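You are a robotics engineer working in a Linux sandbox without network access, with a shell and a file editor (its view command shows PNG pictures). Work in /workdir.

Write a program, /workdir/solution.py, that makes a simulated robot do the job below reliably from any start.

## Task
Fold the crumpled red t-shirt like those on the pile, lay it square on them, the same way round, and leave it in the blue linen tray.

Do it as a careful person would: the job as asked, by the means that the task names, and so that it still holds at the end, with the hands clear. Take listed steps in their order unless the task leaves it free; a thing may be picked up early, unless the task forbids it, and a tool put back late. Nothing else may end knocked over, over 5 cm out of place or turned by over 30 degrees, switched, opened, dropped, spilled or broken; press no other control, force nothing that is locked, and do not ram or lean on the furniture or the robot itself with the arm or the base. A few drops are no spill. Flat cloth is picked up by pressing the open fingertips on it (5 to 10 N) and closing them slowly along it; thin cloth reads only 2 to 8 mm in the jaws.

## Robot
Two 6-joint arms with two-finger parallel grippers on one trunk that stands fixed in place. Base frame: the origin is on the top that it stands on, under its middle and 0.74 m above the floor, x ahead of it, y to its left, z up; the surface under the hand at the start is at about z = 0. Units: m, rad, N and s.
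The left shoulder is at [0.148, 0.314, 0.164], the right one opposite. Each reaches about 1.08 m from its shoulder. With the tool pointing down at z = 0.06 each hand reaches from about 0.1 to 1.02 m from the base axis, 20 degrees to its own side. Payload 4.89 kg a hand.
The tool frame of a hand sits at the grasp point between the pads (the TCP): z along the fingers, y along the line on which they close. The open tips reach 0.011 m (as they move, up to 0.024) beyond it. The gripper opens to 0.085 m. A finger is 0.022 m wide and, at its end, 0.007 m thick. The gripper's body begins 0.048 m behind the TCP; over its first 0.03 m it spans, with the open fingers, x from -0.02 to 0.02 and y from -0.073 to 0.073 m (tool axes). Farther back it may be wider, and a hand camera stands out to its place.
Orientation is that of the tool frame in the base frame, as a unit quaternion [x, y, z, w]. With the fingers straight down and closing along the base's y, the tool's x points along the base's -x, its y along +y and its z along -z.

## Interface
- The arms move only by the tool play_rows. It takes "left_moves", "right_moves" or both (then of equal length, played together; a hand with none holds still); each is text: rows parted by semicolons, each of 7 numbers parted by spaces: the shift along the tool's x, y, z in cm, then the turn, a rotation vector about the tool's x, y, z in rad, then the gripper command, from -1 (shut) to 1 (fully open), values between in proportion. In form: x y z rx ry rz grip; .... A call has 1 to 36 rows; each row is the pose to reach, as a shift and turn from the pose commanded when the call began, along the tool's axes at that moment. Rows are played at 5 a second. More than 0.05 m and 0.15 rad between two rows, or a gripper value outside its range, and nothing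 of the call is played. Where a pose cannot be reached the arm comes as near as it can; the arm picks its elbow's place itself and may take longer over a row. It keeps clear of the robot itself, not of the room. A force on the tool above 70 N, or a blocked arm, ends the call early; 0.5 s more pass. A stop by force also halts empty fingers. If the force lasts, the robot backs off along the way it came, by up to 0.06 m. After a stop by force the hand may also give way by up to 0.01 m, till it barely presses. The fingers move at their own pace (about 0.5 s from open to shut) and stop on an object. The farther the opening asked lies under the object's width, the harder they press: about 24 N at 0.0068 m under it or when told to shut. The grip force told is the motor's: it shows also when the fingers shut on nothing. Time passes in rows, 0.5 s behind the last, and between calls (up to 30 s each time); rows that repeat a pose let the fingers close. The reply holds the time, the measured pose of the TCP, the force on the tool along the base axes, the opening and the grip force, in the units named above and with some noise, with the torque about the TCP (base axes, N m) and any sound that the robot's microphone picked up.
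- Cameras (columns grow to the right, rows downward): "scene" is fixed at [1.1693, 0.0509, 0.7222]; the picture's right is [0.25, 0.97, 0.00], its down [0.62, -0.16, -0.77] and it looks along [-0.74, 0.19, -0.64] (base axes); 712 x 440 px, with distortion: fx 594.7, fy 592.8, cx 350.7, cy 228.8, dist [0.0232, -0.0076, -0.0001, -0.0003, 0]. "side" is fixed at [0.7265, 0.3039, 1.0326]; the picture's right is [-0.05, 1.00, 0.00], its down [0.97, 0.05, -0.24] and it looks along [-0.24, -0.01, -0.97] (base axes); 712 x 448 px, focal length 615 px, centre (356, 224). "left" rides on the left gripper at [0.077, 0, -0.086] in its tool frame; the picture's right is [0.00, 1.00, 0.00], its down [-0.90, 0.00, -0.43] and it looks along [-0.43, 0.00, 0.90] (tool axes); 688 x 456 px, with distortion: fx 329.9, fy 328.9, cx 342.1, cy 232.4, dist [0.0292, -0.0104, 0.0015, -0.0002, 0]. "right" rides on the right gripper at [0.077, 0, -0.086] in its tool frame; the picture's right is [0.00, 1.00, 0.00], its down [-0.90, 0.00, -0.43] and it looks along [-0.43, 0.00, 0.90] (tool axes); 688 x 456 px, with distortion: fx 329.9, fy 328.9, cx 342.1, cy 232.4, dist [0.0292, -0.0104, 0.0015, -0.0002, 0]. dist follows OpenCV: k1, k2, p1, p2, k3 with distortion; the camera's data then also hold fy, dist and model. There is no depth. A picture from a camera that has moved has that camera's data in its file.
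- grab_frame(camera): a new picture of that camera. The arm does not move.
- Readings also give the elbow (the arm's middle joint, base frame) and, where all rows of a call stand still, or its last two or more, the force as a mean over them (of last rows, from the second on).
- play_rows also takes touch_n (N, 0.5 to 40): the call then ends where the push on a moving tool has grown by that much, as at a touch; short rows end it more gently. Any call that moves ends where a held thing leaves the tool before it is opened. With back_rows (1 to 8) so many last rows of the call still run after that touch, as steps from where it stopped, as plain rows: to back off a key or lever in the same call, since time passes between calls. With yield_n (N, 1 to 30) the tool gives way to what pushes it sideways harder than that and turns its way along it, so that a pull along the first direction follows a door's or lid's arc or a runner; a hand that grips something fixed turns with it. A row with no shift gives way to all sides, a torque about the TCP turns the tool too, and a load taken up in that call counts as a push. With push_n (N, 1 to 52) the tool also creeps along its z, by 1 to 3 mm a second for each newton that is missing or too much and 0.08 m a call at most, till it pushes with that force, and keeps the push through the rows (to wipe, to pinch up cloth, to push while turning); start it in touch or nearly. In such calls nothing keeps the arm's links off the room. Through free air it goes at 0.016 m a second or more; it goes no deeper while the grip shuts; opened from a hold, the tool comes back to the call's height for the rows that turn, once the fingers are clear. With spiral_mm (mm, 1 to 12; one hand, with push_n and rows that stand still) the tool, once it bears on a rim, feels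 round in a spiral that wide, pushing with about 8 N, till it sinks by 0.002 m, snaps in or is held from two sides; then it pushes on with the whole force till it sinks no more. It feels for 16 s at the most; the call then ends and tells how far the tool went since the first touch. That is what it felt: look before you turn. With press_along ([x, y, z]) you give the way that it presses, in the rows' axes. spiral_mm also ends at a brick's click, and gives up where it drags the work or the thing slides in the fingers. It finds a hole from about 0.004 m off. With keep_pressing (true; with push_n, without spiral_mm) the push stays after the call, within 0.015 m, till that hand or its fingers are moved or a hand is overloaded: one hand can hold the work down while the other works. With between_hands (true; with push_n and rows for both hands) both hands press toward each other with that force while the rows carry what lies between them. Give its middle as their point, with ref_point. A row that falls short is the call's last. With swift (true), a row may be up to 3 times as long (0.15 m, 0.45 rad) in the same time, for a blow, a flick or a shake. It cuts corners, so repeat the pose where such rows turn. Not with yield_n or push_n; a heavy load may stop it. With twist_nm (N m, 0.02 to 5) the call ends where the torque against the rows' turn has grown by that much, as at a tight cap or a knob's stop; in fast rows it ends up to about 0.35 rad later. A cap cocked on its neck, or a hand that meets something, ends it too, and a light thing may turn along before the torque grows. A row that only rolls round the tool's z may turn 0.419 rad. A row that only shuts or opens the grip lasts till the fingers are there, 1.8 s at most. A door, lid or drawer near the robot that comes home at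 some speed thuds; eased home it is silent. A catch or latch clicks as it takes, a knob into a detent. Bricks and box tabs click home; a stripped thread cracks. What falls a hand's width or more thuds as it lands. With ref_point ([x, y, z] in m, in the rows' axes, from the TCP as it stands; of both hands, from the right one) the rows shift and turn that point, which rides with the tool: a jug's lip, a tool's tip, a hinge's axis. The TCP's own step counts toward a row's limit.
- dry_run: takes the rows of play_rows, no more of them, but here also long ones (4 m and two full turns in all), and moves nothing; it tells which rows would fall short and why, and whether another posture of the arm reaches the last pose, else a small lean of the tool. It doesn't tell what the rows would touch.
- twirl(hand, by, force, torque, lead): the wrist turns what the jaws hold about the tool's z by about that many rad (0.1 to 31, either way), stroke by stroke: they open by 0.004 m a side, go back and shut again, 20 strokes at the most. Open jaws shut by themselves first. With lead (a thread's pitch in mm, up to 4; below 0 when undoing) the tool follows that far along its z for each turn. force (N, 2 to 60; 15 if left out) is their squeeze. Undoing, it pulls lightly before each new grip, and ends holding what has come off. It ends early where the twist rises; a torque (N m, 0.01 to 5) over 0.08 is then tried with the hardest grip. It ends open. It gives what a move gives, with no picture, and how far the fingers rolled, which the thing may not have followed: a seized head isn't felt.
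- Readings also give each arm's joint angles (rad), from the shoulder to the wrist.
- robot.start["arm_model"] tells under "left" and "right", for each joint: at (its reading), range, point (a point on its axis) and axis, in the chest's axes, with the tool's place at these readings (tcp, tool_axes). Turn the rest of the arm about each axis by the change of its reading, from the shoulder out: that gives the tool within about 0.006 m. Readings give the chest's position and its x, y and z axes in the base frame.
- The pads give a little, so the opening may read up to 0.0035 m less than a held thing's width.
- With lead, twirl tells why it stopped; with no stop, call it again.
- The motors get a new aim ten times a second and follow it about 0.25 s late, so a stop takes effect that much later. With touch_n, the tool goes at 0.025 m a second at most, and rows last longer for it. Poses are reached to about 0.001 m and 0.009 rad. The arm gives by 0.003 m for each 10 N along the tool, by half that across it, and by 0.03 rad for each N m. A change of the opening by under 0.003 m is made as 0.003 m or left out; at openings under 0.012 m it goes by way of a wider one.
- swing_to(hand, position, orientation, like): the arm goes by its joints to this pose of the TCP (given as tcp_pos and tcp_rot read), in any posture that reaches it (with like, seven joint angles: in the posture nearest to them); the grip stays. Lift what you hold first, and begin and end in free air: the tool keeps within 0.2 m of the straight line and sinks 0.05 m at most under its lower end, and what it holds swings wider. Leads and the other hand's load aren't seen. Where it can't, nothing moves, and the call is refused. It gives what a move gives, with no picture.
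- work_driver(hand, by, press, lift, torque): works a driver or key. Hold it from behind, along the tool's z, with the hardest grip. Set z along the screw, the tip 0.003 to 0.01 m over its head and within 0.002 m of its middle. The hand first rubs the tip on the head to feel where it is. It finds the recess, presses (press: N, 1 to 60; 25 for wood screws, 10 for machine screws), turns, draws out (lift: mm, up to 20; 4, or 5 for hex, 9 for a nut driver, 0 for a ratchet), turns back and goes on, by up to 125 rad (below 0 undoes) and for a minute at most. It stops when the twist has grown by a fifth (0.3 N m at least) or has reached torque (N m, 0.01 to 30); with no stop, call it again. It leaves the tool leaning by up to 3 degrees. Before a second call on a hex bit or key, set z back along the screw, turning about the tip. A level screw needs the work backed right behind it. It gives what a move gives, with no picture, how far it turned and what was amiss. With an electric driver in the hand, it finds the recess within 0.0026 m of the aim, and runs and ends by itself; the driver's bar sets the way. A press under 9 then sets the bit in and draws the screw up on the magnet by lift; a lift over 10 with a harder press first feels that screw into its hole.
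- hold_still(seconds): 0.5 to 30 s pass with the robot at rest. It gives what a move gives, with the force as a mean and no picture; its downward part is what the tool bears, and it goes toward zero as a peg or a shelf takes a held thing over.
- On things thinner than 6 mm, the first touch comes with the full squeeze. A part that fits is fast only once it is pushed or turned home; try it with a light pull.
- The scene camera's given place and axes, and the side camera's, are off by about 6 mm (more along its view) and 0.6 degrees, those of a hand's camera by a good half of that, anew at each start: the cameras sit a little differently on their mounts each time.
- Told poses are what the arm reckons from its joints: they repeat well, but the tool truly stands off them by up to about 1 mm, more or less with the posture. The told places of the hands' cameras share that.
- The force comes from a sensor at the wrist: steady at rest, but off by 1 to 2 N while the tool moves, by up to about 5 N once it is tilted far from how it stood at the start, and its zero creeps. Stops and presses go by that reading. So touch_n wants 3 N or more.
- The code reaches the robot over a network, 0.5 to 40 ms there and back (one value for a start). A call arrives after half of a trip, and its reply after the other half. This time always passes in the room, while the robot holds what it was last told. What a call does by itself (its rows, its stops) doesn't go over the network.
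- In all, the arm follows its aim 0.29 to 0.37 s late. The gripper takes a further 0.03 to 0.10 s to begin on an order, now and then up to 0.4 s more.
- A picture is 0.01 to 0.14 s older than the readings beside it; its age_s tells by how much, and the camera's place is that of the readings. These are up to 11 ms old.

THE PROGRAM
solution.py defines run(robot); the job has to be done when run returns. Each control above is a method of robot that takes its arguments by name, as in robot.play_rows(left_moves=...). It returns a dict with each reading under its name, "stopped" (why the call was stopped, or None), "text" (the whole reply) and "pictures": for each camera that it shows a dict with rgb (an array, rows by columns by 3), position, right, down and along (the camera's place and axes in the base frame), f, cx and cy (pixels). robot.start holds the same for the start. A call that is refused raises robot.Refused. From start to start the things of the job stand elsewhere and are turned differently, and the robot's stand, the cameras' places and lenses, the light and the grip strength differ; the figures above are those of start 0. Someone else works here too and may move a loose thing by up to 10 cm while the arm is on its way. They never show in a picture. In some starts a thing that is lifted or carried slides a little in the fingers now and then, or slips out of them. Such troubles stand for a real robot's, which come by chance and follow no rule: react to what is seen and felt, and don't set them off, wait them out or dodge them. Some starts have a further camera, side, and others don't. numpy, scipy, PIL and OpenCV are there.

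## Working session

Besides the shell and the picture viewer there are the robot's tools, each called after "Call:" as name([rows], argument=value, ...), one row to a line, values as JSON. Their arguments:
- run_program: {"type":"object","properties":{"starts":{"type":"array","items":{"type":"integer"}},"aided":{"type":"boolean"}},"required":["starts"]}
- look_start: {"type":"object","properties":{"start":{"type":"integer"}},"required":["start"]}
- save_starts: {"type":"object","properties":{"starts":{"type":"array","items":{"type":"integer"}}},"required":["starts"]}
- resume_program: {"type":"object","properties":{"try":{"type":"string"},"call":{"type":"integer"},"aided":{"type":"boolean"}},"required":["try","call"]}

Start 0 reads:
clock: 0.0
left_tcp_pos: [0.3898, 0.5207, 0.3414]
left_tcp_rot: [0.0, 1.0, 0.0, 0.0]
left_force: [0.0, 0.0, 0.0]
left_moment: [0.0, 0.0, 0.0]
left_finger_gap: 0.0851
left_grip_force: 0.1
left_joint angles: [-0.695, -0.419, 0.0, 1.911, 1.491, 1.571, -0.695]
left_elbow: [-0.068, 0.304, 0.5519]
right_tcp_pos: [0.4729, 0.0385, 0.2403]
right_tcp_rot: [-0.001, 1.0, 0.0, 0.0]
right_force: [0.0, 0.0, 0.0]
right_moment: [0.0, 0.0, 0.0]
right_finger_gap: 0.0851
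right_grip_force: 0.1
right_joint angles: [0.62, 0.288, 0.0, 1.513, 1.801, 1.571, 0.618]
right_elbow: [0.1542, -0.3439, 0.5719]
chest position: [-0.0001, -0.0001, 0.1639]
chest axes: [[1.0, 0.0, 0.0], [0.0, 1.0, 0.0], [0.0, 0.0, 1.0]]
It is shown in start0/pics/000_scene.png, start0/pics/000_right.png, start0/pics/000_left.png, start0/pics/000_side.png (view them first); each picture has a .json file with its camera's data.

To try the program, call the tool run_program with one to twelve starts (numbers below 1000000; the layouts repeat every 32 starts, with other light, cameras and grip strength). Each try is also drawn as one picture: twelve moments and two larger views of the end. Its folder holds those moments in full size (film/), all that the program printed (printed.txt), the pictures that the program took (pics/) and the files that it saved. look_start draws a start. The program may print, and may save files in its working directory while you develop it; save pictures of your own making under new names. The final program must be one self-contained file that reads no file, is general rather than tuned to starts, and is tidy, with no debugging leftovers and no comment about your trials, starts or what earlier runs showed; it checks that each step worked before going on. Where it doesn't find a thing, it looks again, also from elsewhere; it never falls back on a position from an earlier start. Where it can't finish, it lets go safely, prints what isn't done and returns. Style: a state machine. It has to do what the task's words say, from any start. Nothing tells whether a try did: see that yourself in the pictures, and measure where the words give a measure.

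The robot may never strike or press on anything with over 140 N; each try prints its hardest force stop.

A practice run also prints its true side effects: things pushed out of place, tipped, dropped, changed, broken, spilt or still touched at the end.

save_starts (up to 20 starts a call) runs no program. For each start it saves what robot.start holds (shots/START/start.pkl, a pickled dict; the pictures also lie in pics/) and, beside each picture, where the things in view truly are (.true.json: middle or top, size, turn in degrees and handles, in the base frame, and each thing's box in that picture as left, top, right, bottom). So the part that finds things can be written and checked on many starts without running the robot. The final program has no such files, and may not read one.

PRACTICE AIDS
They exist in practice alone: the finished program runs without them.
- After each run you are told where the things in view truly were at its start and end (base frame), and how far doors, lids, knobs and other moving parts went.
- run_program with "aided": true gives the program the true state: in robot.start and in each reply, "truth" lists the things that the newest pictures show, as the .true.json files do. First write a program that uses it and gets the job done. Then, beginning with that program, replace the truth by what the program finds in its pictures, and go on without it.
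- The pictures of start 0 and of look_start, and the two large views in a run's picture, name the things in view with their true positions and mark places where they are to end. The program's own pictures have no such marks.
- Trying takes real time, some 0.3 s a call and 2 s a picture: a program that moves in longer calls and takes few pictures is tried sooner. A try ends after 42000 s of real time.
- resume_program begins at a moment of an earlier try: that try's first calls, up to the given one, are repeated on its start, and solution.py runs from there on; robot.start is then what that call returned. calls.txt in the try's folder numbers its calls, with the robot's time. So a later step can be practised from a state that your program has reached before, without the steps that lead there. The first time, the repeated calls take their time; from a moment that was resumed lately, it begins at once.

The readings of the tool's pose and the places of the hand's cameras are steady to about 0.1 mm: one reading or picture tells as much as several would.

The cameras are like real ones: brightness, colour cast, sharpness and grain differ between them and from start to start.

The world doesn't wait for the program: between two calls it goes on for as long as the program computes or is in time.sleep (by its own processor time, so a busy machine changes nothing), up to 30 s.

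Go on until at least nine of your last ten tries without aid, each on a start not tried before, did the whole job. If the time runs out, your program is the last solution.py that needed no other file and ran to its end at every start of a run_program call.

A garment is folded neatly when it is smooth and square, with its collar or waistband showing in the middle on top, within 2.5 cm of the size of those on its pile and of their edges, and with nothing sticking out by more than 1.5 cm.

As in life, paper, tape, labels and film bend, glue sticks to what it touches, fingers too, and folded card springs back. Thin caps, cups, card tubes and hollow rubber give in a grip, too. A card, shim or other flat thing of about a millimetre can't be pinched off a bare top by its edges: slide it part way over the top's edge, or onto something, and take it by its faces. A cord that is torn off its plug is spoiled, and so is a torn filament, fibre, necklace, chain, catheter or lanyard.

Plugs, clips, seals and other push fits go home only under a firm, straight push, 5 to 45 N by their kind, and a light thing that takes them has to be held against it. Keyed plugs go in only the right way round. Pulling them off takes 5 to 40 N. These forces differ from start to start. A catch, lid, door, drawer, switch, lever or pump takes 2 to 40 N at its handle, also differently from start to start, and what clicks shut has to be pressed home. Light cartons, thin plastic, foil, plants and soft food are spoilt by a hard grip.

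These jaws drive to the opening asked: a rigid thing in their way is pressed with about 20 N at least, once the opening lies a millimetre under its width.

```bash
cd /workdir; ls -laR . | head -50; cat start0/pics/*.json; nproc; free -g; python3 -V; pip list 2>/dev/null
```

```text
.:
total 16
drwxr-xr-x  4 agent agent 4096 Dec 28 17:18 .
drwxr-xr-x 22 root  root  4096 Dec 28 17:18 ..
drwxr-xr-x  2 agent agent 4096 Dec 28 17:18 pics
drwxr-xr-x  3 agent agent 4096 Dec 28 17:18 start0

./pics:
total 8
drwxr-xr-x 2 agent agent 4096 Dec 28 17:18 .
drwxr-xr-x 4 agent agent 4096 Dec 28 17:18 ..

./start0:
total 12
drwxr-xr-x 3 agent agent 4096 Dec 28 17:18 .
drwxr-xr-x 4 agent agent 4096 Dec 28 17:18 ..
drwxr-xr-x 2 agent agent 4096 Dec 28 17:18 pics

./start0/pics:
total 1644
drwxr-xr-x 2 agent agent   4096 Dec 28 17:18 .
drwxr-xr-x 3 agent agent   4096 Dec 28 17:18 ..
-rw-r--r-- 1 agent agent    272 Jan  1  1970 000_left.json
-rw-r--r-- 1 agent agent 394246 Jan  1  1970 000_left.png
-rw-r--r-- 1 agent agent    273 Jan  1  1970 000_right.json
-rw-r--r-- 1 agent agent 449199 Jan  1  1970 000_right.png
-rw-r--r-- 1 agent agent    274 Jan  1  1970 000_scene.json
-rw-r--r-- 1 agent agent 440336 Jan  1  1970 000_scene.png
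-rw-r--r-- 1 agent agent    198 Jan  1  1970 000_side.json
-rw-r--r-- 1 agent agent 365627 Jan  1  1970 000_side.png
{"position": [0.313, 0.5204, 0.4274], "right": [-0.0009, 1.0, 0.0008], "down": [0.9027, 0.0005, 0.4303], "along": [0.4303, 0.001, -0.9027], "f": 329.9, "cx": 342.1, "cy": 232.4, "fy": 328.9, "dist": [0.0292, -0.0104, 0.0015, -0.0002, 0], "model": "radial", "age_s": 0.117}{"position": [0.396, 0.0389, 0.3265], "right": [-0.0017, 1.0, 0.0005], "down": [0.9025, 0.0012, 0.4308], "along": [0.4307, 0.0012, -0.9025], "f": 329.9, "cx": 342.1, "cy": 232.4, "fy": 328.9, "dist": [0.0292, -0.0104, 0.0015, -0.0002, 0], "model": "radial", "age_s": 0.143}{"position": [1.1693, 0.0509, 0.7222], "right": [0.246, 0.9693, 0.0], "down": [0.6224, -0.158, -0.7666], "along": [-0.743, 0.1886, -0.6421], "f": 594.7, "cx": 350.7, "cy": 228.8, "fy": 592.8, "dist": [0.0232, -0.0076, -0.0001, -0.0003, 0], "model": "radial", "age_s": 0.112}{"position": [0.7265, 0.3039, 1.0326], "right": [-0.0489, 0.9988, 0.0], "down": [0.9695, 0.0475, -0.2406], "along": [-0.2403, -0.0118, -0.9706], "f": 615.4, "cx": 356.0, "cy": 224.0, "age_s": 0.131}2
               total        used        free      shared  buff/cache   available
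Mem:               3           0           3           0           0           3
Swap:              0           0           0
Python 3.13.15
```

View /workdir/start0/pics/000_scene.png

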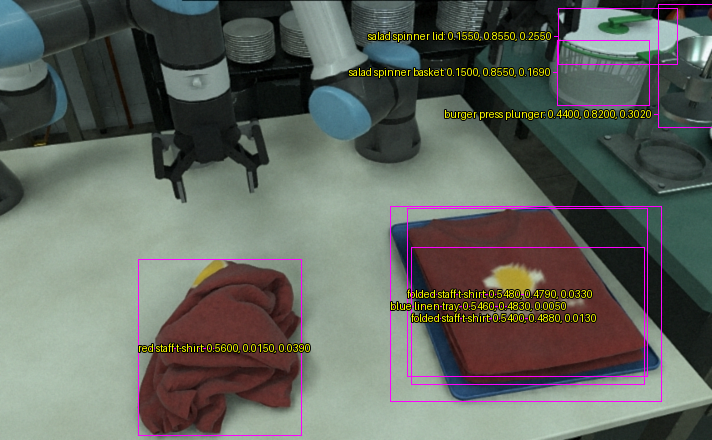

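View /workdir/start0/pics/000_side.png

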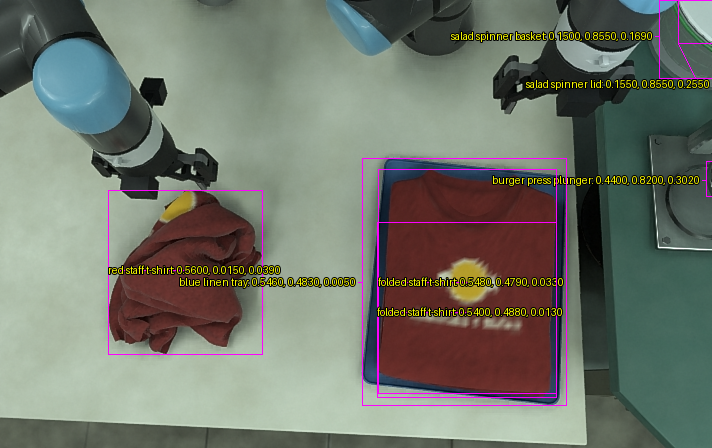

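View /workdir/start0/pics/000_left.png

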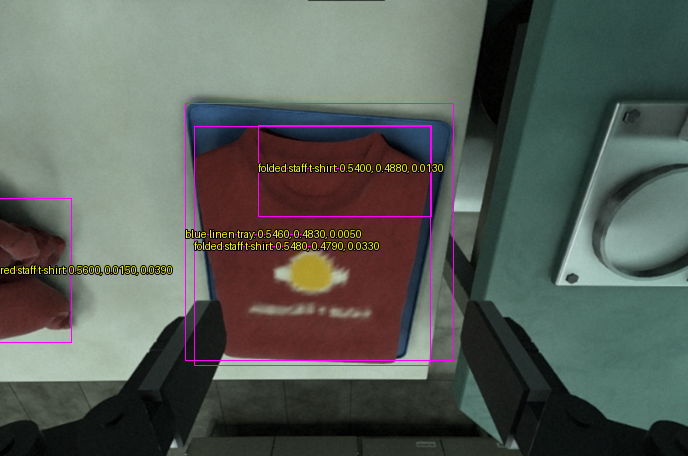

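View /workdir/start0/pics/000_right.png

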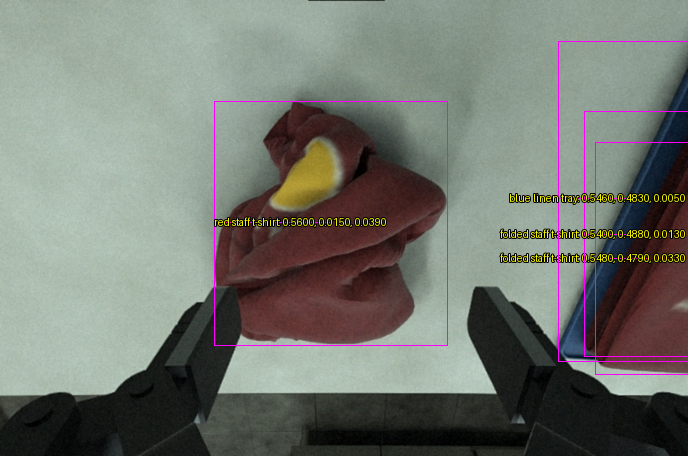

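Call:
save_starts(starts=[0,1,2,3,4,5,6,7,8,9,10,11,12,13,14,15])

```text
shots/0: start.pkl, pics/000_scene.true.json, pics/000_right.true.json, pics/000_left.true.json, pics/000_side.true.json
shots/1: start.pkl, pics/000_scene.true.json, pics/000_right.true.json, pics/000_left.true.json, pics/000_side.true.json
shots/2: start.pkl, pics/000_scene.true.json, pics/000_right.true.json, pics/000_left.true.json, pics/000_side.true.json
shots/3: start.pkl, pics/000_scene.true.json, pics/000_right.true.json, pics/000_left.true.json, pics/000_side.true.json
shots/4: start.pkl, pics/000_scene.true.json, pics/000_right.true.json, pics/000_left.true.json, pics/000_side.true.json
shots/5: start.pkl, pics/000_scene.true.json, pics/000_right.true.json, pics/000_left.true.json, pics/000_side.true.json
shots/6: start.pkl, pics/000_scene.true.json, pics/000_right.true.json, pics/000_left.true.json, pics/000_side.true.json
shots/7: start.pkl, pics/000_scene.true.json, pics/000_right.true.json, pics/000_left.true.json, pics/000_side.true.json
shots/8: start.pkl, pics/000_scene.true.json, pics/000_right.true.json, pics/000_left.true.json, pics/000_side.true.json
shots/9: start.pkl, pics/000_scene.true.json, pics/000_right.true.json, pics/000_left.true.json, pics/000_side.true.json
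shots/10: start.pkl, pics/000_scene.true.json, pics/000_right.true.json, pics/000_left.true.json, pics/000_side.true.json
shots/11: start.pkl, pics/000_scene.true.json, pics/000_right.true.json, pics/000_left.true.json, pics/000_side.true.json
shots/12: start.pkl, pics/000_scene.true.json, pics/000_right.true.json, pics/000_left.true.json, pics/000_side.true.json
shots/13: start.pkl, pics/000_scene.true.json, pics/000_right.true.json, pics/000_left.true.json, pics/000_side.true.json
shots/14: start.pkl, pics/000_scene.true.json, pics/000_right.true.json, pics/000_left.true.json, pics/000_side.true.json
shots/15: start.pkl, pics/000_scene.true.json, pics/000_right.true.json, pics/000_left.true.json, pics/000_side.true.json
```

```bash
cd /workdir; python3 -c "
import numpy, scipy, cv2, PIL; print(numpy.__version__, scipy.__version__, cv2.__version__, PIL.__version__)"; which gcc g++ cc clang rustc go; python3 -c "help('modules')" 2>/dev/null | tail -80; lscpu | head -30; df -h /workdir /tmp
```

```text
2.3.5 1.16.1 4.12.0 12.3.0
__future__          _string             fileinput           resource
__hello__           _strptime           fnmatch             rlcompleter
__phello__          _struct             fractions           robot_link
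_abc                _suggestions        fsspec              runpy
_aix_support        _symtable           ftplib              sched
_android_support    _sysconfig          functools           scipy
_apple_support      _sysconfigdata__linux_x86_64-linux-gnu gc                  secrets
_ast                _testbuffer         genericpath         select
_asyncio            _testcapi           getopt              selectors
_bisect             _testclinic         getpass             shelve
_blake2             _testclinic_limited gettext             shlex
_bz2                _testexternalinspection glfw                shutil
_codecs             _testimportmultiple glob                signal
_codecs_cn          _testinternalcapi   graphlib            site
_codecs_hk          _testlimitedcapi    grp                 smtplib
_codecs_iso2022     _testmultiphase     gzip                socket
_codecs_jp          _testsinglephase    hashlib             socketserver
_codecs_kr          _thread             heapq               sqlite3
_codecs_tw          _threading_local    hmac                sre_compile
_collections        _tokenize           html                sre_constants
_collections_abc    _tracemalloc        http                sre_parse
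_colorize           _typing             idlelib             ssl
_compat_pickle      _uuid               imaplib             stat
_compression        _warnings           importlib           statistics
_contextvars        _weakref            importlib_resources string
_csv                _weakrefset         inspect             stringprep
_ctypes             _xxtestfuzz         io                  struct
_ctypes_test        _zoneinfo           ipaddress           subprocess
_curses             abc                 itertools           symtable
_curses_panel       absl                json                sys
_datetime           antigravity         keyword             sysconfig
_dbm                argparse            linecache           syslog
_decimal            array               locale              tabnanny
_elementtree        ast                 logging             tarfile
_functools          asyncio             lzma                tempfile
_gdbm               atexit              mailbox             termios
_hashlib            base64              marshal             test
_heapq              bdb                 math                textwrap
_imp                binascii            mimetypes           this
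_interpchannels     bisect              mmap                threading
_interpqueues       builtins            modulefinder        time
_interpreters       bz2                 mujoco              timeit
_io                 cProfile            multiprocessing     tkinter
_ios_support        calendar            netrc               token
_json               cmath               ntpath              tokenize
_locale             cmd                 nturl2path          tomllib
_lsprof             code                numbers             trace
_lzma               codecs              numpy               traceback
_markupbase         codeop              opcode              tracemalloc
_md5                collections         operator            tty
_multibytecodec     colorsys            optparse            turtle
_multiprocessing    compileall          os                  turtledemo
_opcode             concurrent          pathlib             types
_opcode_metadata    configparser        pdb                 typing
_operator           contextlib          pickle              typing_extensions
_osx_support        contextvars         pickletools         unicodedata
_pickle             copy                pkgutil             unittest
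_posixshmem         copyreg             platform            urllib
_posixsubprocess    csv                 plistlib            uuid
_py_abc             ctypes              poplib              venv
_pydatetime         curses              posix               warnings
_pydecimal          cv2                 posixpath           wave
_pyio               dataclasses         pprint              weakref
_pylong             datetime            profile             webbrowser
_pyrepl             dbm                 pstats              wsgiref
_queue              decimal             pty                 xml
_random             difflib             pwd                 xmlrpc
_sha1               dis                 py_compile          xxlimited
_sha2               doctest             pyclbr              xxlimited_35
_sha3               email               pydoc               xxsubtype
_signal             encodings           pydoc_data          zipapp
_sitebuiltins       ensurepip           pyexpat             zipfile
_socket             enum                queue               zipimport
_sqlite3            errno               quopri              zipp
_sre                etils               random              zlib
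_ssl                faulthandler        re                  zoneinfo

Enter any module name to get more help.  Or, type "modules spam" to search
for modules whose name or summary contain the string "spam".

Filesystem      Size  Used Avail Use% Mounted on
/dev/vda        252G  1.4G   80G   2% /
/dev/vda        252G  1.4G   80G   2% /which: no gcc in (/usr/local/sbin:/usr/local/bin:/usr/sbin:/usr/bin:/sbin:/bin)
which: no g++ in (/usr/local/sbin:/usr/local/bin:/usr/sbin:/usr/bin:/sbin:/bin)
which: no cc in (/usr/local/sbin:/usr/local/bin:/usr/sbin:/usr/bin:/sbin:/bin)
which: no clang in (/usr/local/sbin:/usr/local/bin:/usr/sbin:/usr/bin:/sbin:/bin)
which: no rustc in (/usr/local/sbin:/usr/local/bin:/usr/sbin:/usr/bin:/sbin:/bin)
which: no go in (/usr/local/sbin:/usr/local/bin:/usr/sbin:/usr/bin:/sbin:/bin)
bash: lscpu: command not found
```

Call:
save_starts(starts=[16,17,18,19,20,21,22,23,24,25,26,27,28,29,30,31])

```text
shots/16: start.pkl, pics/000_scene.true.json, pics/000_right.true.json, pics/000_left.true.json, pics/000_side.true.json
shots/17: start.pkl, pics/000_scene.true.json, pics/000_right.true.json, pics/000_left.true.json, pics/000_side.true.json
shots/18: start.pkl, pics/000_scene.true.json, pics/000_right.true.json, pics/000_left.true.json, pics/000_side.true.json
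shots/19: start.pkl, pics/000_scene.true.json, pics/000_right.true.json, pics/000_left.true.json, pics/000_side.true.json
shots/20: start.pkl, pics/000_scene.true.json, pics/000_right.true.json, pics/000_left.true.json, pics/000_side.true.json
shots/21: start.pkl, pics/000_scene.true.json, pics/000_right.true.json, pics/000_left.true.json, pics/000_side.true.json
shots/22: start.pkl, pics/000_scene.true.json, pics/000_right.true.json, pics/000_left.true.json, pics/000_side.true.json
shots/23: start.pkl, pics/000_scene.true.json, pics/000_right.true.json, pics/000_left.true.json, pics/000_side.true.json
shots/24: start.pkl, pics/000_scene.true.json, pics/000_right.true.json, pics/000_left.true.json, pics/000_side.true.json
shots/25: start.pkl, pics/000_scene.true.json, pics/000_right.true.json, pics/000_left.true.json, pics/000_side.true.json
shots/26: start.pkl, pics/000_scene.true.json, pics/000_right.true.json, pics/000_left.true.json, pics/000_side.true.json
shots/27: start.pkl, pics/000_scene.true.json, pics/000_right.true.json, pics/000_left.true.json, pics/000_side.true.json
shots/28: start.pkl, pics/000_scene.true.json, pics/000_right.true.json, pics/000_left.true.json, pics/000_side.true.json
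shots/29: start.pkl, pics/000_scene.true.json, pics/000_right.true.json, pics/000_left.true.json, pics/000_side.true.json
shots/30: start.pkl, pics/000_scene.true.json, pics/000_right.true.json, pics/000_left.true.json, pics/000_side.true.json
shots/31: start.pkl, pics/000_scene.true.json, pics/000_right.true.json, pics/000_left.true.json, pics/000_side.true.json
```

```bash
cd /workdir; mkdir -p tools view; cat > tools/overview.py <<'E'
import pickle, json, cv2, numpy as np, glob
for s in range(32):
    d=pickle.load(open(f'shots/{s}/start.pkl','rb'))
    th={}
    L=[]
    for f in sorted(glob.glob(f'shots/{s}/pics/*.true.json')):
        t=json.load(open(f))['things']
        if len(t)>len(L): L=t
    print('start',s,list(d['pictures']), 'scene',np.round(d['pictures']['scene']['position'],2), 'L',np.round(d['left_tcp_pos'],2),'R',np.round(d['right_tcp_pos'],2))
    for t in L:
        n=t['name']
        if 'shirt' in n or n=='blue linen tray':
            print('    ',n,t['centre'],t.get('size',''),t.get('yaw',''),t.get('lies_open',''),t.get('foot_top_z',t.get('top_z')))
    print('     other:',[(t['name'],t.get('centre')) for t in L if 'shirt' not in t['name'] and 'linen' not in t['name']])
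for cam in ['scene','side']:
  for k in range(2):
    ims=[]
    for s in range(16*k,16*k+16):
        d=pickle.load(open(f'shots/{s}/start.pkl','rb'))
        im=cv2.resize(d['pictures'][cam]['rgb'][:,:,::-1],(480,300),interpolation=cv2.INTER_AREA) if cam in d['pictures'] else np.zeros((300,480,3),np.uint8)
        cv2.putText(im,str(s),(5,25),0,0.8,(0,255,255),2)
        ims.append(im)
    cv2.imwrite(f'view/ov_{cam}{k}.jpg',np.vstack([np.hstack(ims[i*4:i*4+4]) for i in range(4)]))
E
python3 tools/overview.py
```

```text
start 0 ['scene', 'right', 'left', 'side'] scene [1.17 0.05 0.72] L [0.39 0.52 0.34] R [0.47 0.04 0.24]
     red staff t-shirt [0.56, 0.015, 0.039]   0.14 0.112
     folded staff t-shirt [0.548, 0.479, 0.033] [0.286, 0.372, 0.02] 87.0  [0.024, 0.043]
     folded staff t-shirt [0.54, 0.488, 0.013] [0.286, 0.372, 0.02] 85.0  [0.0, 0.026]
     blue linen tray [0.546, 0.483, 0.005] [0.32, 0.39, 0.009] 86.0  [0.0, 0.009]
     other: [('burger press plunger', [0.44, 0.82, 0.302]), ('salad spinner lid', [0.155, 0.855, 0.255]), ('salad spinner basket', [0.15, 0.855, 0.169])]
start 1 ['scene', 'right', 'left', 'side'] scene [ 0.8  -0.29  0.74] L [0.52 0.58 0.33] R [0.47 0.04 0.29]
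     red staff t-shirt [0.572, 0.05, 0.039]   0.14 0.112
     folded staff t-shirt [0.58, 0.543, 0.033] [0.286, 0.372, 0.02] 91.0  [0.024, 0.043]
     folded staff t-shirt [0.572, 0.546, 0.013] [0.286, 0.372, 0.02] 90.0  [0.0, 0.026]
     blue linen tray [0.578, 0.546, 0.005] [0.32, 0.39, 0.009] 90.0  [0.0, 0.009]
     other: [('burger press plunger', [0.44, 0.87, 0.302])]
start 2 ['scene', 'right', 'left', 'side'] scene [1.26 0.22 0.66] L [0.42 0.45 0.26] R [0.47 0.01 0.33]
     red staff t-shirt [0.632, 0.009, 0.039]   0.14 0.112
     folded staff t-shirt [0.556, 0.485, 0.033] [0.286, 0.372, 0.02] 93.0  [0.024, 0.043]
     folded staff t-shirt [0.55, 0.487, 0.013] [0.286, 0.372, 0.02] 91.0  [0.0, 0.026]
     blue linen tray [0.555, 0.489, 0.005] [0.32, 0.39, 0.009] 92.0  [0.0, 0.009]
     other: [('burger press plunger', [0.49, 0.82, 0.302])]
start 3 ['scene', 'right', 'left', 'side'] scene [ 1.57 -0.09  0.81] L [0.49 0.52 0.33] R [0.47 0.02 0.24]
     red staff t-shirt [0.699, 0.075, 0.039]   0.14 0.112
     folded staff t-shirt [0.634, 0.528, 0.033] [0.286, 0.372, 0.02] 93.0  [0.024, 0.043]
     folded staff t-shirt [0.627, 0.529, 0.013] [0.286, 0.372, 0.02] 92.0  [0.0, 0.026]
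     blue linen tray [0.632, 0.531, 0.005] [0.32, 0.39, 0.009] 93.0  [0.0, 0.009]
     other: [('burger press plunger', [0.49, 0.87, 0.302])]
start 4 ['scene', 'right', 'left', 'side'] scene [0.35 0.91 0.68] L [0.58 0.36 0.29] R [ 0.56 -0.03  0.26]
     red staff t-shirt [0.259, -0.034, 0.039]   0.14 0.112
     folded staff t-shirt [0.528, 0.293, 0.033] [0.286, 0.372, 0.02] 50.0  [0.024, 0.043]
     folded staff t-shirt [0.522, 0.297, 0.013] [0.286, 0.372, 0.02] 48.0  [0.0, 0.026]
     blue linen tray [0.529, 0.297, 0.005] [0.32, 0.39, 0.009] 49.0  [0.0, 0.009]
     other: [('burger press plunger', [0.714, 0.587, 0.302])]
start 5 ['scene', 'right', 'left', 'side'] scene [ 1.14 -0.15  1.18] L [0.43 0.48 0.28] R [0.47 0.01 0.26]
     red staff t-shirt [0.663, 0.045, 0.039]   0.14 0.112
     folded staff t-shirt [0.579, 0.43, 0.033] [0.286, 0.372, 0.02] 87.0  [0.024, 0.043]
     folded staff t-shirt [0.572, 0.439, 0.013] [0.286, 0.372, 0.02] 85.0  [0.0, 0.026]
     blue linen tray [0.578, 0.433, 0.005] [0.32, 0.39, 0.009] 86.0  [0.0, 0.009]
     other: [('burger press plunger', [0.44, 0.77, 0.302]), ('salad spinner lid', [0.155, 0.805, 0.255]), ('salad spinner basket', [0.15, 0.805, 0.169]), ('salad spinner', [0.141, 0.805, 0.187])]
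start 6 ['scene', 'right', 'left', 'side'] scene [ 0.86 -0.18  0.86] L [0.56 0.56 0.3 ] R [ 0.56 -0.06  0.31]
     red staff t-shirt [0.648, 0.033, 0.039]   0.14 0.112
     folded staff t-shirt [0.589, 0.43, 0.033] [0.286, 0.372, 0.02] 92.0  [0.024, 0.043]
     folded staff t-shirt [0.581, 0.433, 0.013] [0.286, 0.372, 0.02] 91.0  [0.0, 0.026]
     blue linen tray [0.587, 0.434, 0.005] [0.32, 0.39, 0.009] 91.0  [0.0, 0.009]
     other: [('burger press plunger', [0.44, 0.77, 0.302]), ('mince ball', [0.465, 0.939, 0.153])]
start 7 ['scene', 'right', 'left', 'side'] scene [1.23 0.05 0.65] L [0.46 0.45 0.31] R [0.47 0.06 0.27]
     red staff t-shirt [0.637, 0.125, 0.039]   0.14 0.112
     folded staff t-shirt [0.552, 0.485, 0.033] [0.286, 0.372, 0.02] 89.0  [0.024, 0.043]
     folded staff t-shirt [0.544, 0.491, 0.013] [0.286, 0.372, 0.02] 87.0  [0.0, 0.026]
     blue linen tray [0.55, 0.488, 0.005] [0.32, 0.39, 0.009] 88.0  [0.0, 0.009]
     other: [('burger press plunger', [0.44, 0.82, 0.302])]
start 8 ['scene', 'right', 'left', 'side'] scene [1.21 0.44 0.72] L [0.37 0.5  0.31] R [0.47 0.04 0.29]
     red staff t-shirt [0.631, 0.158, 0.039]   0.14 0.112
     folded staff t-shirt [0.531, 0.54, 0.033] [0.286, 0.372, 0.02] 91.0  [0.024, 0.043]
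     folded staff t-shirt [0.524, 0.543, 0.013] [0.286, 0.372, 0.02] 90.0  [0.0, 0.026]
     blue linen tray [0.53, 0.544, 0.005] [0.32, 0.39, 0.009] 90.0  [0.0, 0.009]
     other: [('burger press plunger', [0.44, 0.87, 0.302])]
start 9 ['scene', 'right', 'left', 'side'] scene [ 1.17 -0.1   0.66] L [0.44 0.42 0.34] R [0.56 0.01 0.32]
     red staff t-shirt [0.268, 0.051, 0.039]   0.14 0.112
     folded staff t-shirt [0.567, 0.341, 0.033] [0.286, 0.372, 0.02] 47.0  [0.024, 0.043]
     folded staff t-shirt [0.565, 0.348, 0.013] [0.286, 0.372, 0.02] 45.0  [0.0, 0.026]
     blue linen tray [0.569, 0.344, 0.005] [0.32, 0.39, 0.009] 46.0  [0.0, 0.009]
     other: [('burger press plunger', [0.714, 0.657, 0.302])]
start 10 ['scene', 'right', 'left', 'side'] scene [ 0.96 -0.28  0.72] L [0.59 0.54 0.32] R [0.39 0.   0.34]
     red staff t-shirt [0.614, 0.038, 0.039]   0.14 0.112
     folded staff t-shirt [0.583, 0.435, 0.033] [0.286, 0.372, 0.02] 91.0  [0.024, 0.043]
     folded staff t-shirt [0.575, 0.439, 0.013] [0.286, 0.372, 0.02] 90.0  [0.0, 0.026]
     blue linen tray [0.582, 0.439, 0.005] [0.32, 0.39, 0.009] 90.0  [0.0, 0.009]
     other: [('burger press plunger', [0.44, 0.77, 0.302]), ('mince ball', [0.465, 0.939, 0.153])]
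start 11 ['scene', 'right', 'left', 'side'] scene [ 1.05 -0.49  1.06] L [0.45 0.41 0.33] R [ 0.56 -0.05  0.25]
     red staff t-shirt [0.701, 0.014, 0.039]   0.14 0.112
     folded staff t-shirt [0.636, 0.387, 0.033] [0.286, 0.372, 0.02] 93.0  [0.024, 0.043]
     folded staff t-shirt [0.629, 0.388, 0.013] [0.286, 0.372, 0.02] 92.0  [0.0, 0.026]
     blue linen tray [0.635, 0.391, 0.005] [0.32, 0.39, 0.009] 92.0  [0.0, 0.009]
     other: [('burger press plunger', [0.49, 0.72, 0.302]), ('salad spinner lid', [0.205, 0.755, 0.255])]
start 12 ['scene', 'right', 'left', 'side'] scene [1.03 0.49 0.88] L [0.55 0.52 0.33] R [0.39 0.03 0.32]
     red staff t-shirt [0.684, 0.105, 0.039]   0.14 0.112
     folded staff t-shirt [0.581, 0.479, 0.033] [0.286, 0.372, 0.02] 91.0  [0.024, 0.043]
     folded staff t-shirt [0.572, 0.483, 0.013] [0.286, 0.372, 0.02] 89.0  [0.0, 0.026]
     blue linen tray [0.58, 0.483, 0.005] [0.32, 0.39, 0.009] 90.0  [0.0, 0.009]
     other: [('burger press plunger', [0.49, 0.82, 0.302])]
start 13 ['scene', 'right', 'left', 'side'] scene [ 0.93 -0.15  0.79] L [0.45 0.49 0.28] R [0.47 0.06 0.29]
     red staff t-shirt [0.668, 0.123, 0.039]   0.14 0.112
     folded staff t-shirt [0.562, 0.539, 0.033] [0.286, 0.372, 0.02] 91.0  [0.024, 0.043]
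     folded staff t-shirt [0.554, 0.542, 0.013] [0.286, 0.372, 0.02] 90.0  [0.0, 0.026]
     blue linen tray [0.561, 0.542, 0.005] [0.32, 0.39, 0.009] 90.0  [0.0, 0.009]
     other: [('burger press plunger', [0.44, 0.87, 0.302])]
start 14 ['scene', 'right', 'left', 'side'] scene [0.91 0.69 0.85] L [0.47 0.51 0.34] R [ 0.56 -0.08  0.3 ]
     red staff t-shirt [0.684, -0.061, 0.039]   0.14 0.112
     folded staff t-shirt [0.619, 0.435, 0.033] [0.286, 0.372, 0.02] 91.0  [0.024, 0.043]
     folded staff t-shirt [0.61, 0.439, 0.013] [0.286, 0.372, 0.02] 89.0  [0.0, 0.026]
     blue linen tray [0.617, 0.439, 0.005] [0.32, 0.39, 0.009] 90.0  [0.0, 0.009]
     other: [('burger press plunger', [0.49, 0.77, 0.302])]
start 15 ['scene', 'right', 'left', 'side'] scene [ 0.98 -0.43  1.07] L [0.52 0.59 0.24] R [ 0.56 -0.03  0.31]
     red staff t-shirt [0.63, 0.102, 0.039]   0.14 0.112
     folded staff t-shirt [0.624, 0.48, 0.033] [0.286, 0.372, 0.02] 91.0  [0.024, 0.043]
     folded staff t-shirt [0.616, 0.483, 0.013] [0.286, 0.372, 0.02] 90.0  [0.0, 0.026]
     blue linen tray [0.623, 0.484, 0.005] [0.32, 0.39, 0.009] 90.0  [0.0, 0.009]
     other: [('burger press plunger', [0.49, 0.82, 0.302]), ('mince ball', [0.515, 0.989, 0.153]), ('salad spinner lid', [0.205, 0.855, 0.255]), ('salad spinner basket', [0.2, 0.855, 0.169]), ('salad spinner', [0.191, 0.855, 0.187]), ('side plate', [0.495, 1.015, 0.134])]
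start 16 ['scene', 'right', 'left', 'side'] scene [1.14 0.69 0.69] L [0.53 0.52 0.29] R [ 0.47 -0.02  0.34]
     red staff t-shirt [0.688, 0.089, 0.039]   0.14 0.112
     folded staff t-shirt [0.562, 0.477, 0.033] [0.286, 0.372, 0.02] 96.0  [0.024, 0.043]
     folded staff t-shirt [0.556, 0.475, 0.013] [0.286, 0.372, 0.02] 94.0  [0.0, 0.026]
     blue linen tray [0.56, 0.481, 0.005] [0.32, 0.39, 0.009] 95.0  [0.0, 0.009]
     other: [('burger press plunger', [0.49, 0.82, 0.302])]
start 17 ['scene', 'right', 'left', 'side'] scene [ 0.88 -0.32  0.65] L [0.41 0.44 0.24] R [0.47 0.05 0.27]
     red staff t-shirt [0.651, 0.098, 0.039]   0.14 0.112
     folded staff t-shirt [0.582, 0.535, 0.033] [0.286, 0.372, 0.02] 92.0  [0.024, 0.043]
     folded staff t-shirt [0.575, 0.537, 0.013] [0.286, 0.372, 0.02] 91.0  [0.0, 0.026]
     blue linen tray [0.581, 0.539, 0.005] [0.32, 0.39, 0.009] 91.0  [0.0, 0.009]
     other: [('burger press plunger', [0.44, 0.87, 0.302])]
start 18 ['scene', 'right', 'left', 'side'] scene [1.36 0.39 1.1 ] L [0.47 0.56 0.29] R [0.39 0.02 0.33]
     red staff t-shirt [0.618, 0.13, 0.039]   0.14 0.112
     folded staff t-shirt [0.566, 0.534, 0.033] [0.286, 0.372, 0.02] 91.0  [0.024, 0.043]
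     folded staff t-shirt [0.557, 0.538, 0.013] [0.286, 0.372, 0.02] 89.0  [0.0, 0.026]
     blue linen tray [0.564, 0.537, 0.005] [0.32, 0.39, 0.009] 90.0  [0.0, 0.009]
     other: [('burger press plunger', [0.44, 0.87, 0.302])]
start 19 ['scene', 'right', 'left', 'side'] scene [1.12 0.26 0.82] L [0.54 0.57 0.29] R [ 0.47 -0.01  0.3 ]
     red staff t-shirt [0.637, -0.035, 0.039]   0.14 0.112
     folded staff t-shirt [0.579, 0.429, 0.033] [0.286, 0.372, 0.02] 90.0  [0.024, 0.043]
     folded staff t-shirt [0.57, 0.433, 0.013] [0.286, 0.372, 0.02] 89.0  [0.0, 0.026]
     blue linen tray [0.577, 0.433, 0.005] [0.32, 0.39, 0.009] 90.0  [0.0, 0.009]
     other: [('burger press plunger', [0.44, 0.77, 0.302]), ('salad spinner lid', [0.155, 0.805, 0.255])]
start 20 ['scene', 'right', 'left', 'side'] scene [1.18 0.12 0.81] L [0.47 0.44 0.29] R [0.47 0.03 0.24]
     red staff t-shirt [0.65, -0.008, 0.039]   0.14 0.112
     folded staff t-shirt [0.625, 0.485, 0.033] [0.286, 0.372, 0.02] 93.0  [0.024, 0.043]
     folded staff t-shirt [0.618, 0.487, 0.013] [0.286, 0.372, 0.02] 91.0  [0.0, 0.026]
     blue linen tray [0.624, 0.489, 0.005] [0.32, 0.39, 0.009] 92.0  [0.0, 0.009]
     other: [('burger press plunger', [0.49, 0.82, 0.302])]
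start 21 ['scene', 'right', 'left', 'side'] scene [ 1.14 -0.08  0.76] L [0.56 0.52 0.32] R [ 0.56 -0.05  0.31]
     red staff t-shirt [0.656, -0.059, 0.039]   0.14 0.112
     folded staff t-shirt [0.629, 0.377, 0.033] [0.286, 0.372, 0.02] 93.0  [0.024, 0.043]
     folded staff t-shirt [0.622, 0.379, 0.013] [0.286, 0.372, 0.02] 91.0  [0.0, 0.026]
     blue linen tray [0.628, 0.381, 0.005] [0.32, 0.39, 0.009] 92.0  [0.0, 0.009]
     other: [('burger press plunger', [0.49, 0.72, 0.302]), ('mince ball', [0.515, 0.889, 0.153]), ('salad spinner lid', [0.205, 0.755, 0.255]), ('side plate', [0.495, 0.915, 0.134])]
start 22 ['scene', 'right', 'left', 'side'] scene [1.1  0.63 0.72] L [0.61 0.5  0.24] R [ 0.55 -0.1   0.3 ]
     red staff t-shirt [0.64, -0.015, 0.039]   0.14 0.112
     folded staff t-shirt [0.609, 0.38, 0.033] [0.286, 0.372, 0.02] 93.0  [0.024, 0.043]
     folded staff t-shirt [0.602, 0.382, 0.013] [0.286, 0.372, 0.02] 91.0  [0.0, 0.026]
     blue linen tray [0.608, 0.384, 0.005] [0.32, 0.39, 0.009] 92.0  [0.0, 0.009]
     other: [('burger press plunger', [0.49, 0.72, 0.302])]
start 23 ['scene', 'right', 'left', 'side'] scene [ 0.94 -0.35  0.8 ] L [0.5  0.33 0.25] R [ 0.56 -0.06  0.26]
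     red staff t-shirt [0.235, -0.057, 0.039]   0.14 0.112
     folded staff t-shirt [0.532, 0.299, 0.033] [0.286, 0.372, 0.02] 46.0  [0.024, 0.043]
     folded staff t-shirt [0.529, 0.307, 0.013] [0.286, 0.372, 0.02] 45.0  [0.0, 0.026]
     blue linen tray [0.534, 0.303, 0.005] [0.32, 0.39, 0.009] 45.0  [0.0, 0.009]
     other: [('burger press plunger', [0.714, 0.587, 0.302])]
start 24 ['scene', 'right', 'left', 'side'] scene [ 1.08 -0.25  0.75] L [0.58 0.4  0.32] R [ 0.54 -0.14  0.32]
     red staff t-shirt [0.668, -0.021, 0.039]   0.14 0.112
     folded staff t-shirt [0.628, 0.381, 0.033] [0.286, 0.372, 0.02] 87.0  [0.024, 0.043]
     folded staff t-shirt [0.62, 0.39, 0.013] [0.286, 0.372, 0.02] 85.0  [0.0, 0.026]
     blue linen tray [0.626, 0.385, 0.005] [0.32, 0.39, 0.009] 86.0  [0.0, 0.009]
     other: [('burger press plunger', [0.49, 0.72, 0.302])]
start 25 ['scene', 'right', 'left', 'side'] scene [1.31 0.52 0.64] L [0.38 0.5  0.34] R [0.38 0.07 0.28]
     red staff t-shirt [0.58, 0.138, 0.039]   0.14 0.112
     folded staff t-shirt [0.596, 0.543, 0.033] [0.286, 0.372, 0.02] 90.0  [0.024, 0.043]
     folded staff t-shirt [0.588, 0.547, 0.013] [0.286, 0.372, 0.02] 89.0  [0.0, 0.026]
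     blue linen tray [0.595, 0.546, 0.005] [0.32, 0.39, 0.009] 90.0  [0.0, 0.009]
     other: [('burger press plunger', [0.44, 0.87, 0.302])]
start 26 ['scene', 'right', 'left', 'side'] scene [ 1.01 -0.1   0.82] L [0.42 0.43 0.24] R [0.47 0.01 0.33]
     red staff t-shirt [0.675, 0.138, 0.039]   0.14 0.112
     folded staff t-shirt [0.629, 0.528, 0.033] [0.286, 0.372, 0.02] 95.0  [0.024, 0.043]
     folded staff t-shirt [0.622, 0.527, 0.013] [0.286, 0.372, 0.02] 94.0  [0.0, 0.026]
     blue linen tray [0.627, 0.531, 0.005] [0.32, 0.39, 0.009] 94.0  [0.0, 0.009]
     other: [('burger press plunger', [0.49, 0.87, 0.302])]
start 27 ['scene', 'right', 'left', 'side'] scene [ 1.35 -0.02  1.08] L [0.56 0.44 0.34] R [0.47 0.01 0.27]
     red staff t-shirt [0.591, 0.036, 0.039]   0.14 0.112
     folded staff t-shirt [0.598, 0.438, 0.033] [0.286, 0.372, 0.02] 92.0  [0.024, 0.043]
     folded staff t-shirt [0.591, 0.441, 0.013] [0.286, 0.372, 0.02] 90.0  [0.0, 0.026]
     blue linen tray [0.596, 0.442, 0.005] [0.32, 0.39, 0.009] 91.0  [0.0, 0.009]
     other: [('burger press plunger', [0.44, 0.77, 0.302])]
start 28 ['scene', 'right', 'left', 'side'] scene [ 0.84 -0.17  0.92] L [0.49 0.56 0.24] R [0.47 0.01 0.26]
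     red staff t-shirt [0.266, -0.008, 0.039]   0.14 0.112
     folded staff t-shirt [0.562, 0.334, 0.033] [0.286, 0.372, 0.02] 49.0  [0.024, 0.043]
     folded staff t-shirt [0.557, 0.339, 0.013] [0.286, 0.372, 0.02] 47.0  [0.0, 0.026]
     blue linen tray [0.563, 0.338, 0.005] [0.32, 0.39, 0.009] 48.0  [0.0, 0.009]
     other: [('salad spinner lid', [0.538, 0.884, 0.255]), ('salad spinner basket', [0.534, 0.887, 0.169]), ('salad spinner', [0.528, 0.893, 0.187]), ('salad spinner crank', [0.572, 0.926, 0.306])]
start 29 ['scene', 'right', 'left', 'side'] scene [ 0.99 -0.37  1.22] L [0.59 0.48 0.33] R [ 0.56 -0.07  0.33]
     red staff t-shirt [0.27, -0.107, 0.039]   0.14 0.112
     folded staff t-shirt [0.528, 0.291, 0.033] [0.286, 0.372, 0.02] 42.0  [0.024, 0.043]
     folded staff t-shirt [0.53, 0.302, 0.013] [0.286, 0.372, 0.02] 40.0  [0.0, 0.026]
     blue linen tray [0.53, 0.294, 0.005] [0.32, 0.39, 0.009] 41.0  [0.0, 0.009]
     other: [('burger press plunger', [0.714, 0.587, 0.302]), ('salad spinner lid', [0.538, 0.813, 0.255]), ('salad spinner basket', [0.534, 0.817, 0.169]), ('salad spinner crank', [0.572, 0.855, 0.306]), ('mince ball', [0.851, 0.689, 0.153]), ('salad spinner', [0.528, 0.823, 0.187]), ('side plate', [0.856, 0.721, 0.134])]
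start 30 ['scene', 'right', 'left', 'side'] scene [1.17 0.61 0.73] L [0.48 0.6  0.29] R [ 0.47 -0.01  0.34]
     red staff t-shirt [0.652, 0.042, 0.039]   0.14 0.112
     folded staff t-shirt [0.586, 0.485, 0.033] [0.286, 0.372, 0.02] 90.0  [0.024, 0.043]
     folded staff t-shirt [0.577, 0.491, 0.013] [0.286, 0.372, 0.02] 88.0  [0.0, 0.026]
     blue linen tray [0.584, 0.489, 0.005] [0.32, 0.39, 0.009] 89.0  [0.0, 0.009]
     other: [('burger press plunger', [0.49, 0.82, 0.302]), ('salad spinner lid', [0.205, 0.855, 0.255]), ('salad spinner basket', [0.2, 0.855, 0.169]), ('salad spinner', [0.191, 0.855, 0.187])]
start 31 ['scene', 'right', 'left', 'side'] scene [ 1.1  -0.05  0.8 ] L [0.47 0.44 0.25] R [ 0.56 -0.03  0.33]
     red staff t-shirt [0.637, 0.103, 0.039]   0.14 0.113
     folded staff t-shirt [0.632, 0.488, 0.033] [0.286, 0.372, 0.02] 91.0  [0.024, 0.043]
     folded staff t-shirt [0.624, 0.492, 0.013] [0.286, 0.372, 0.02] 90.0  [0.0, 0.026]
     blue linen tray [0.631, 0.492, 0.005] [0.32, 0.39, 0.009] 90.0  [0.0, 0.009]
     other: [('burger press plunger', [0.49, 0.82, 0.302])]
```

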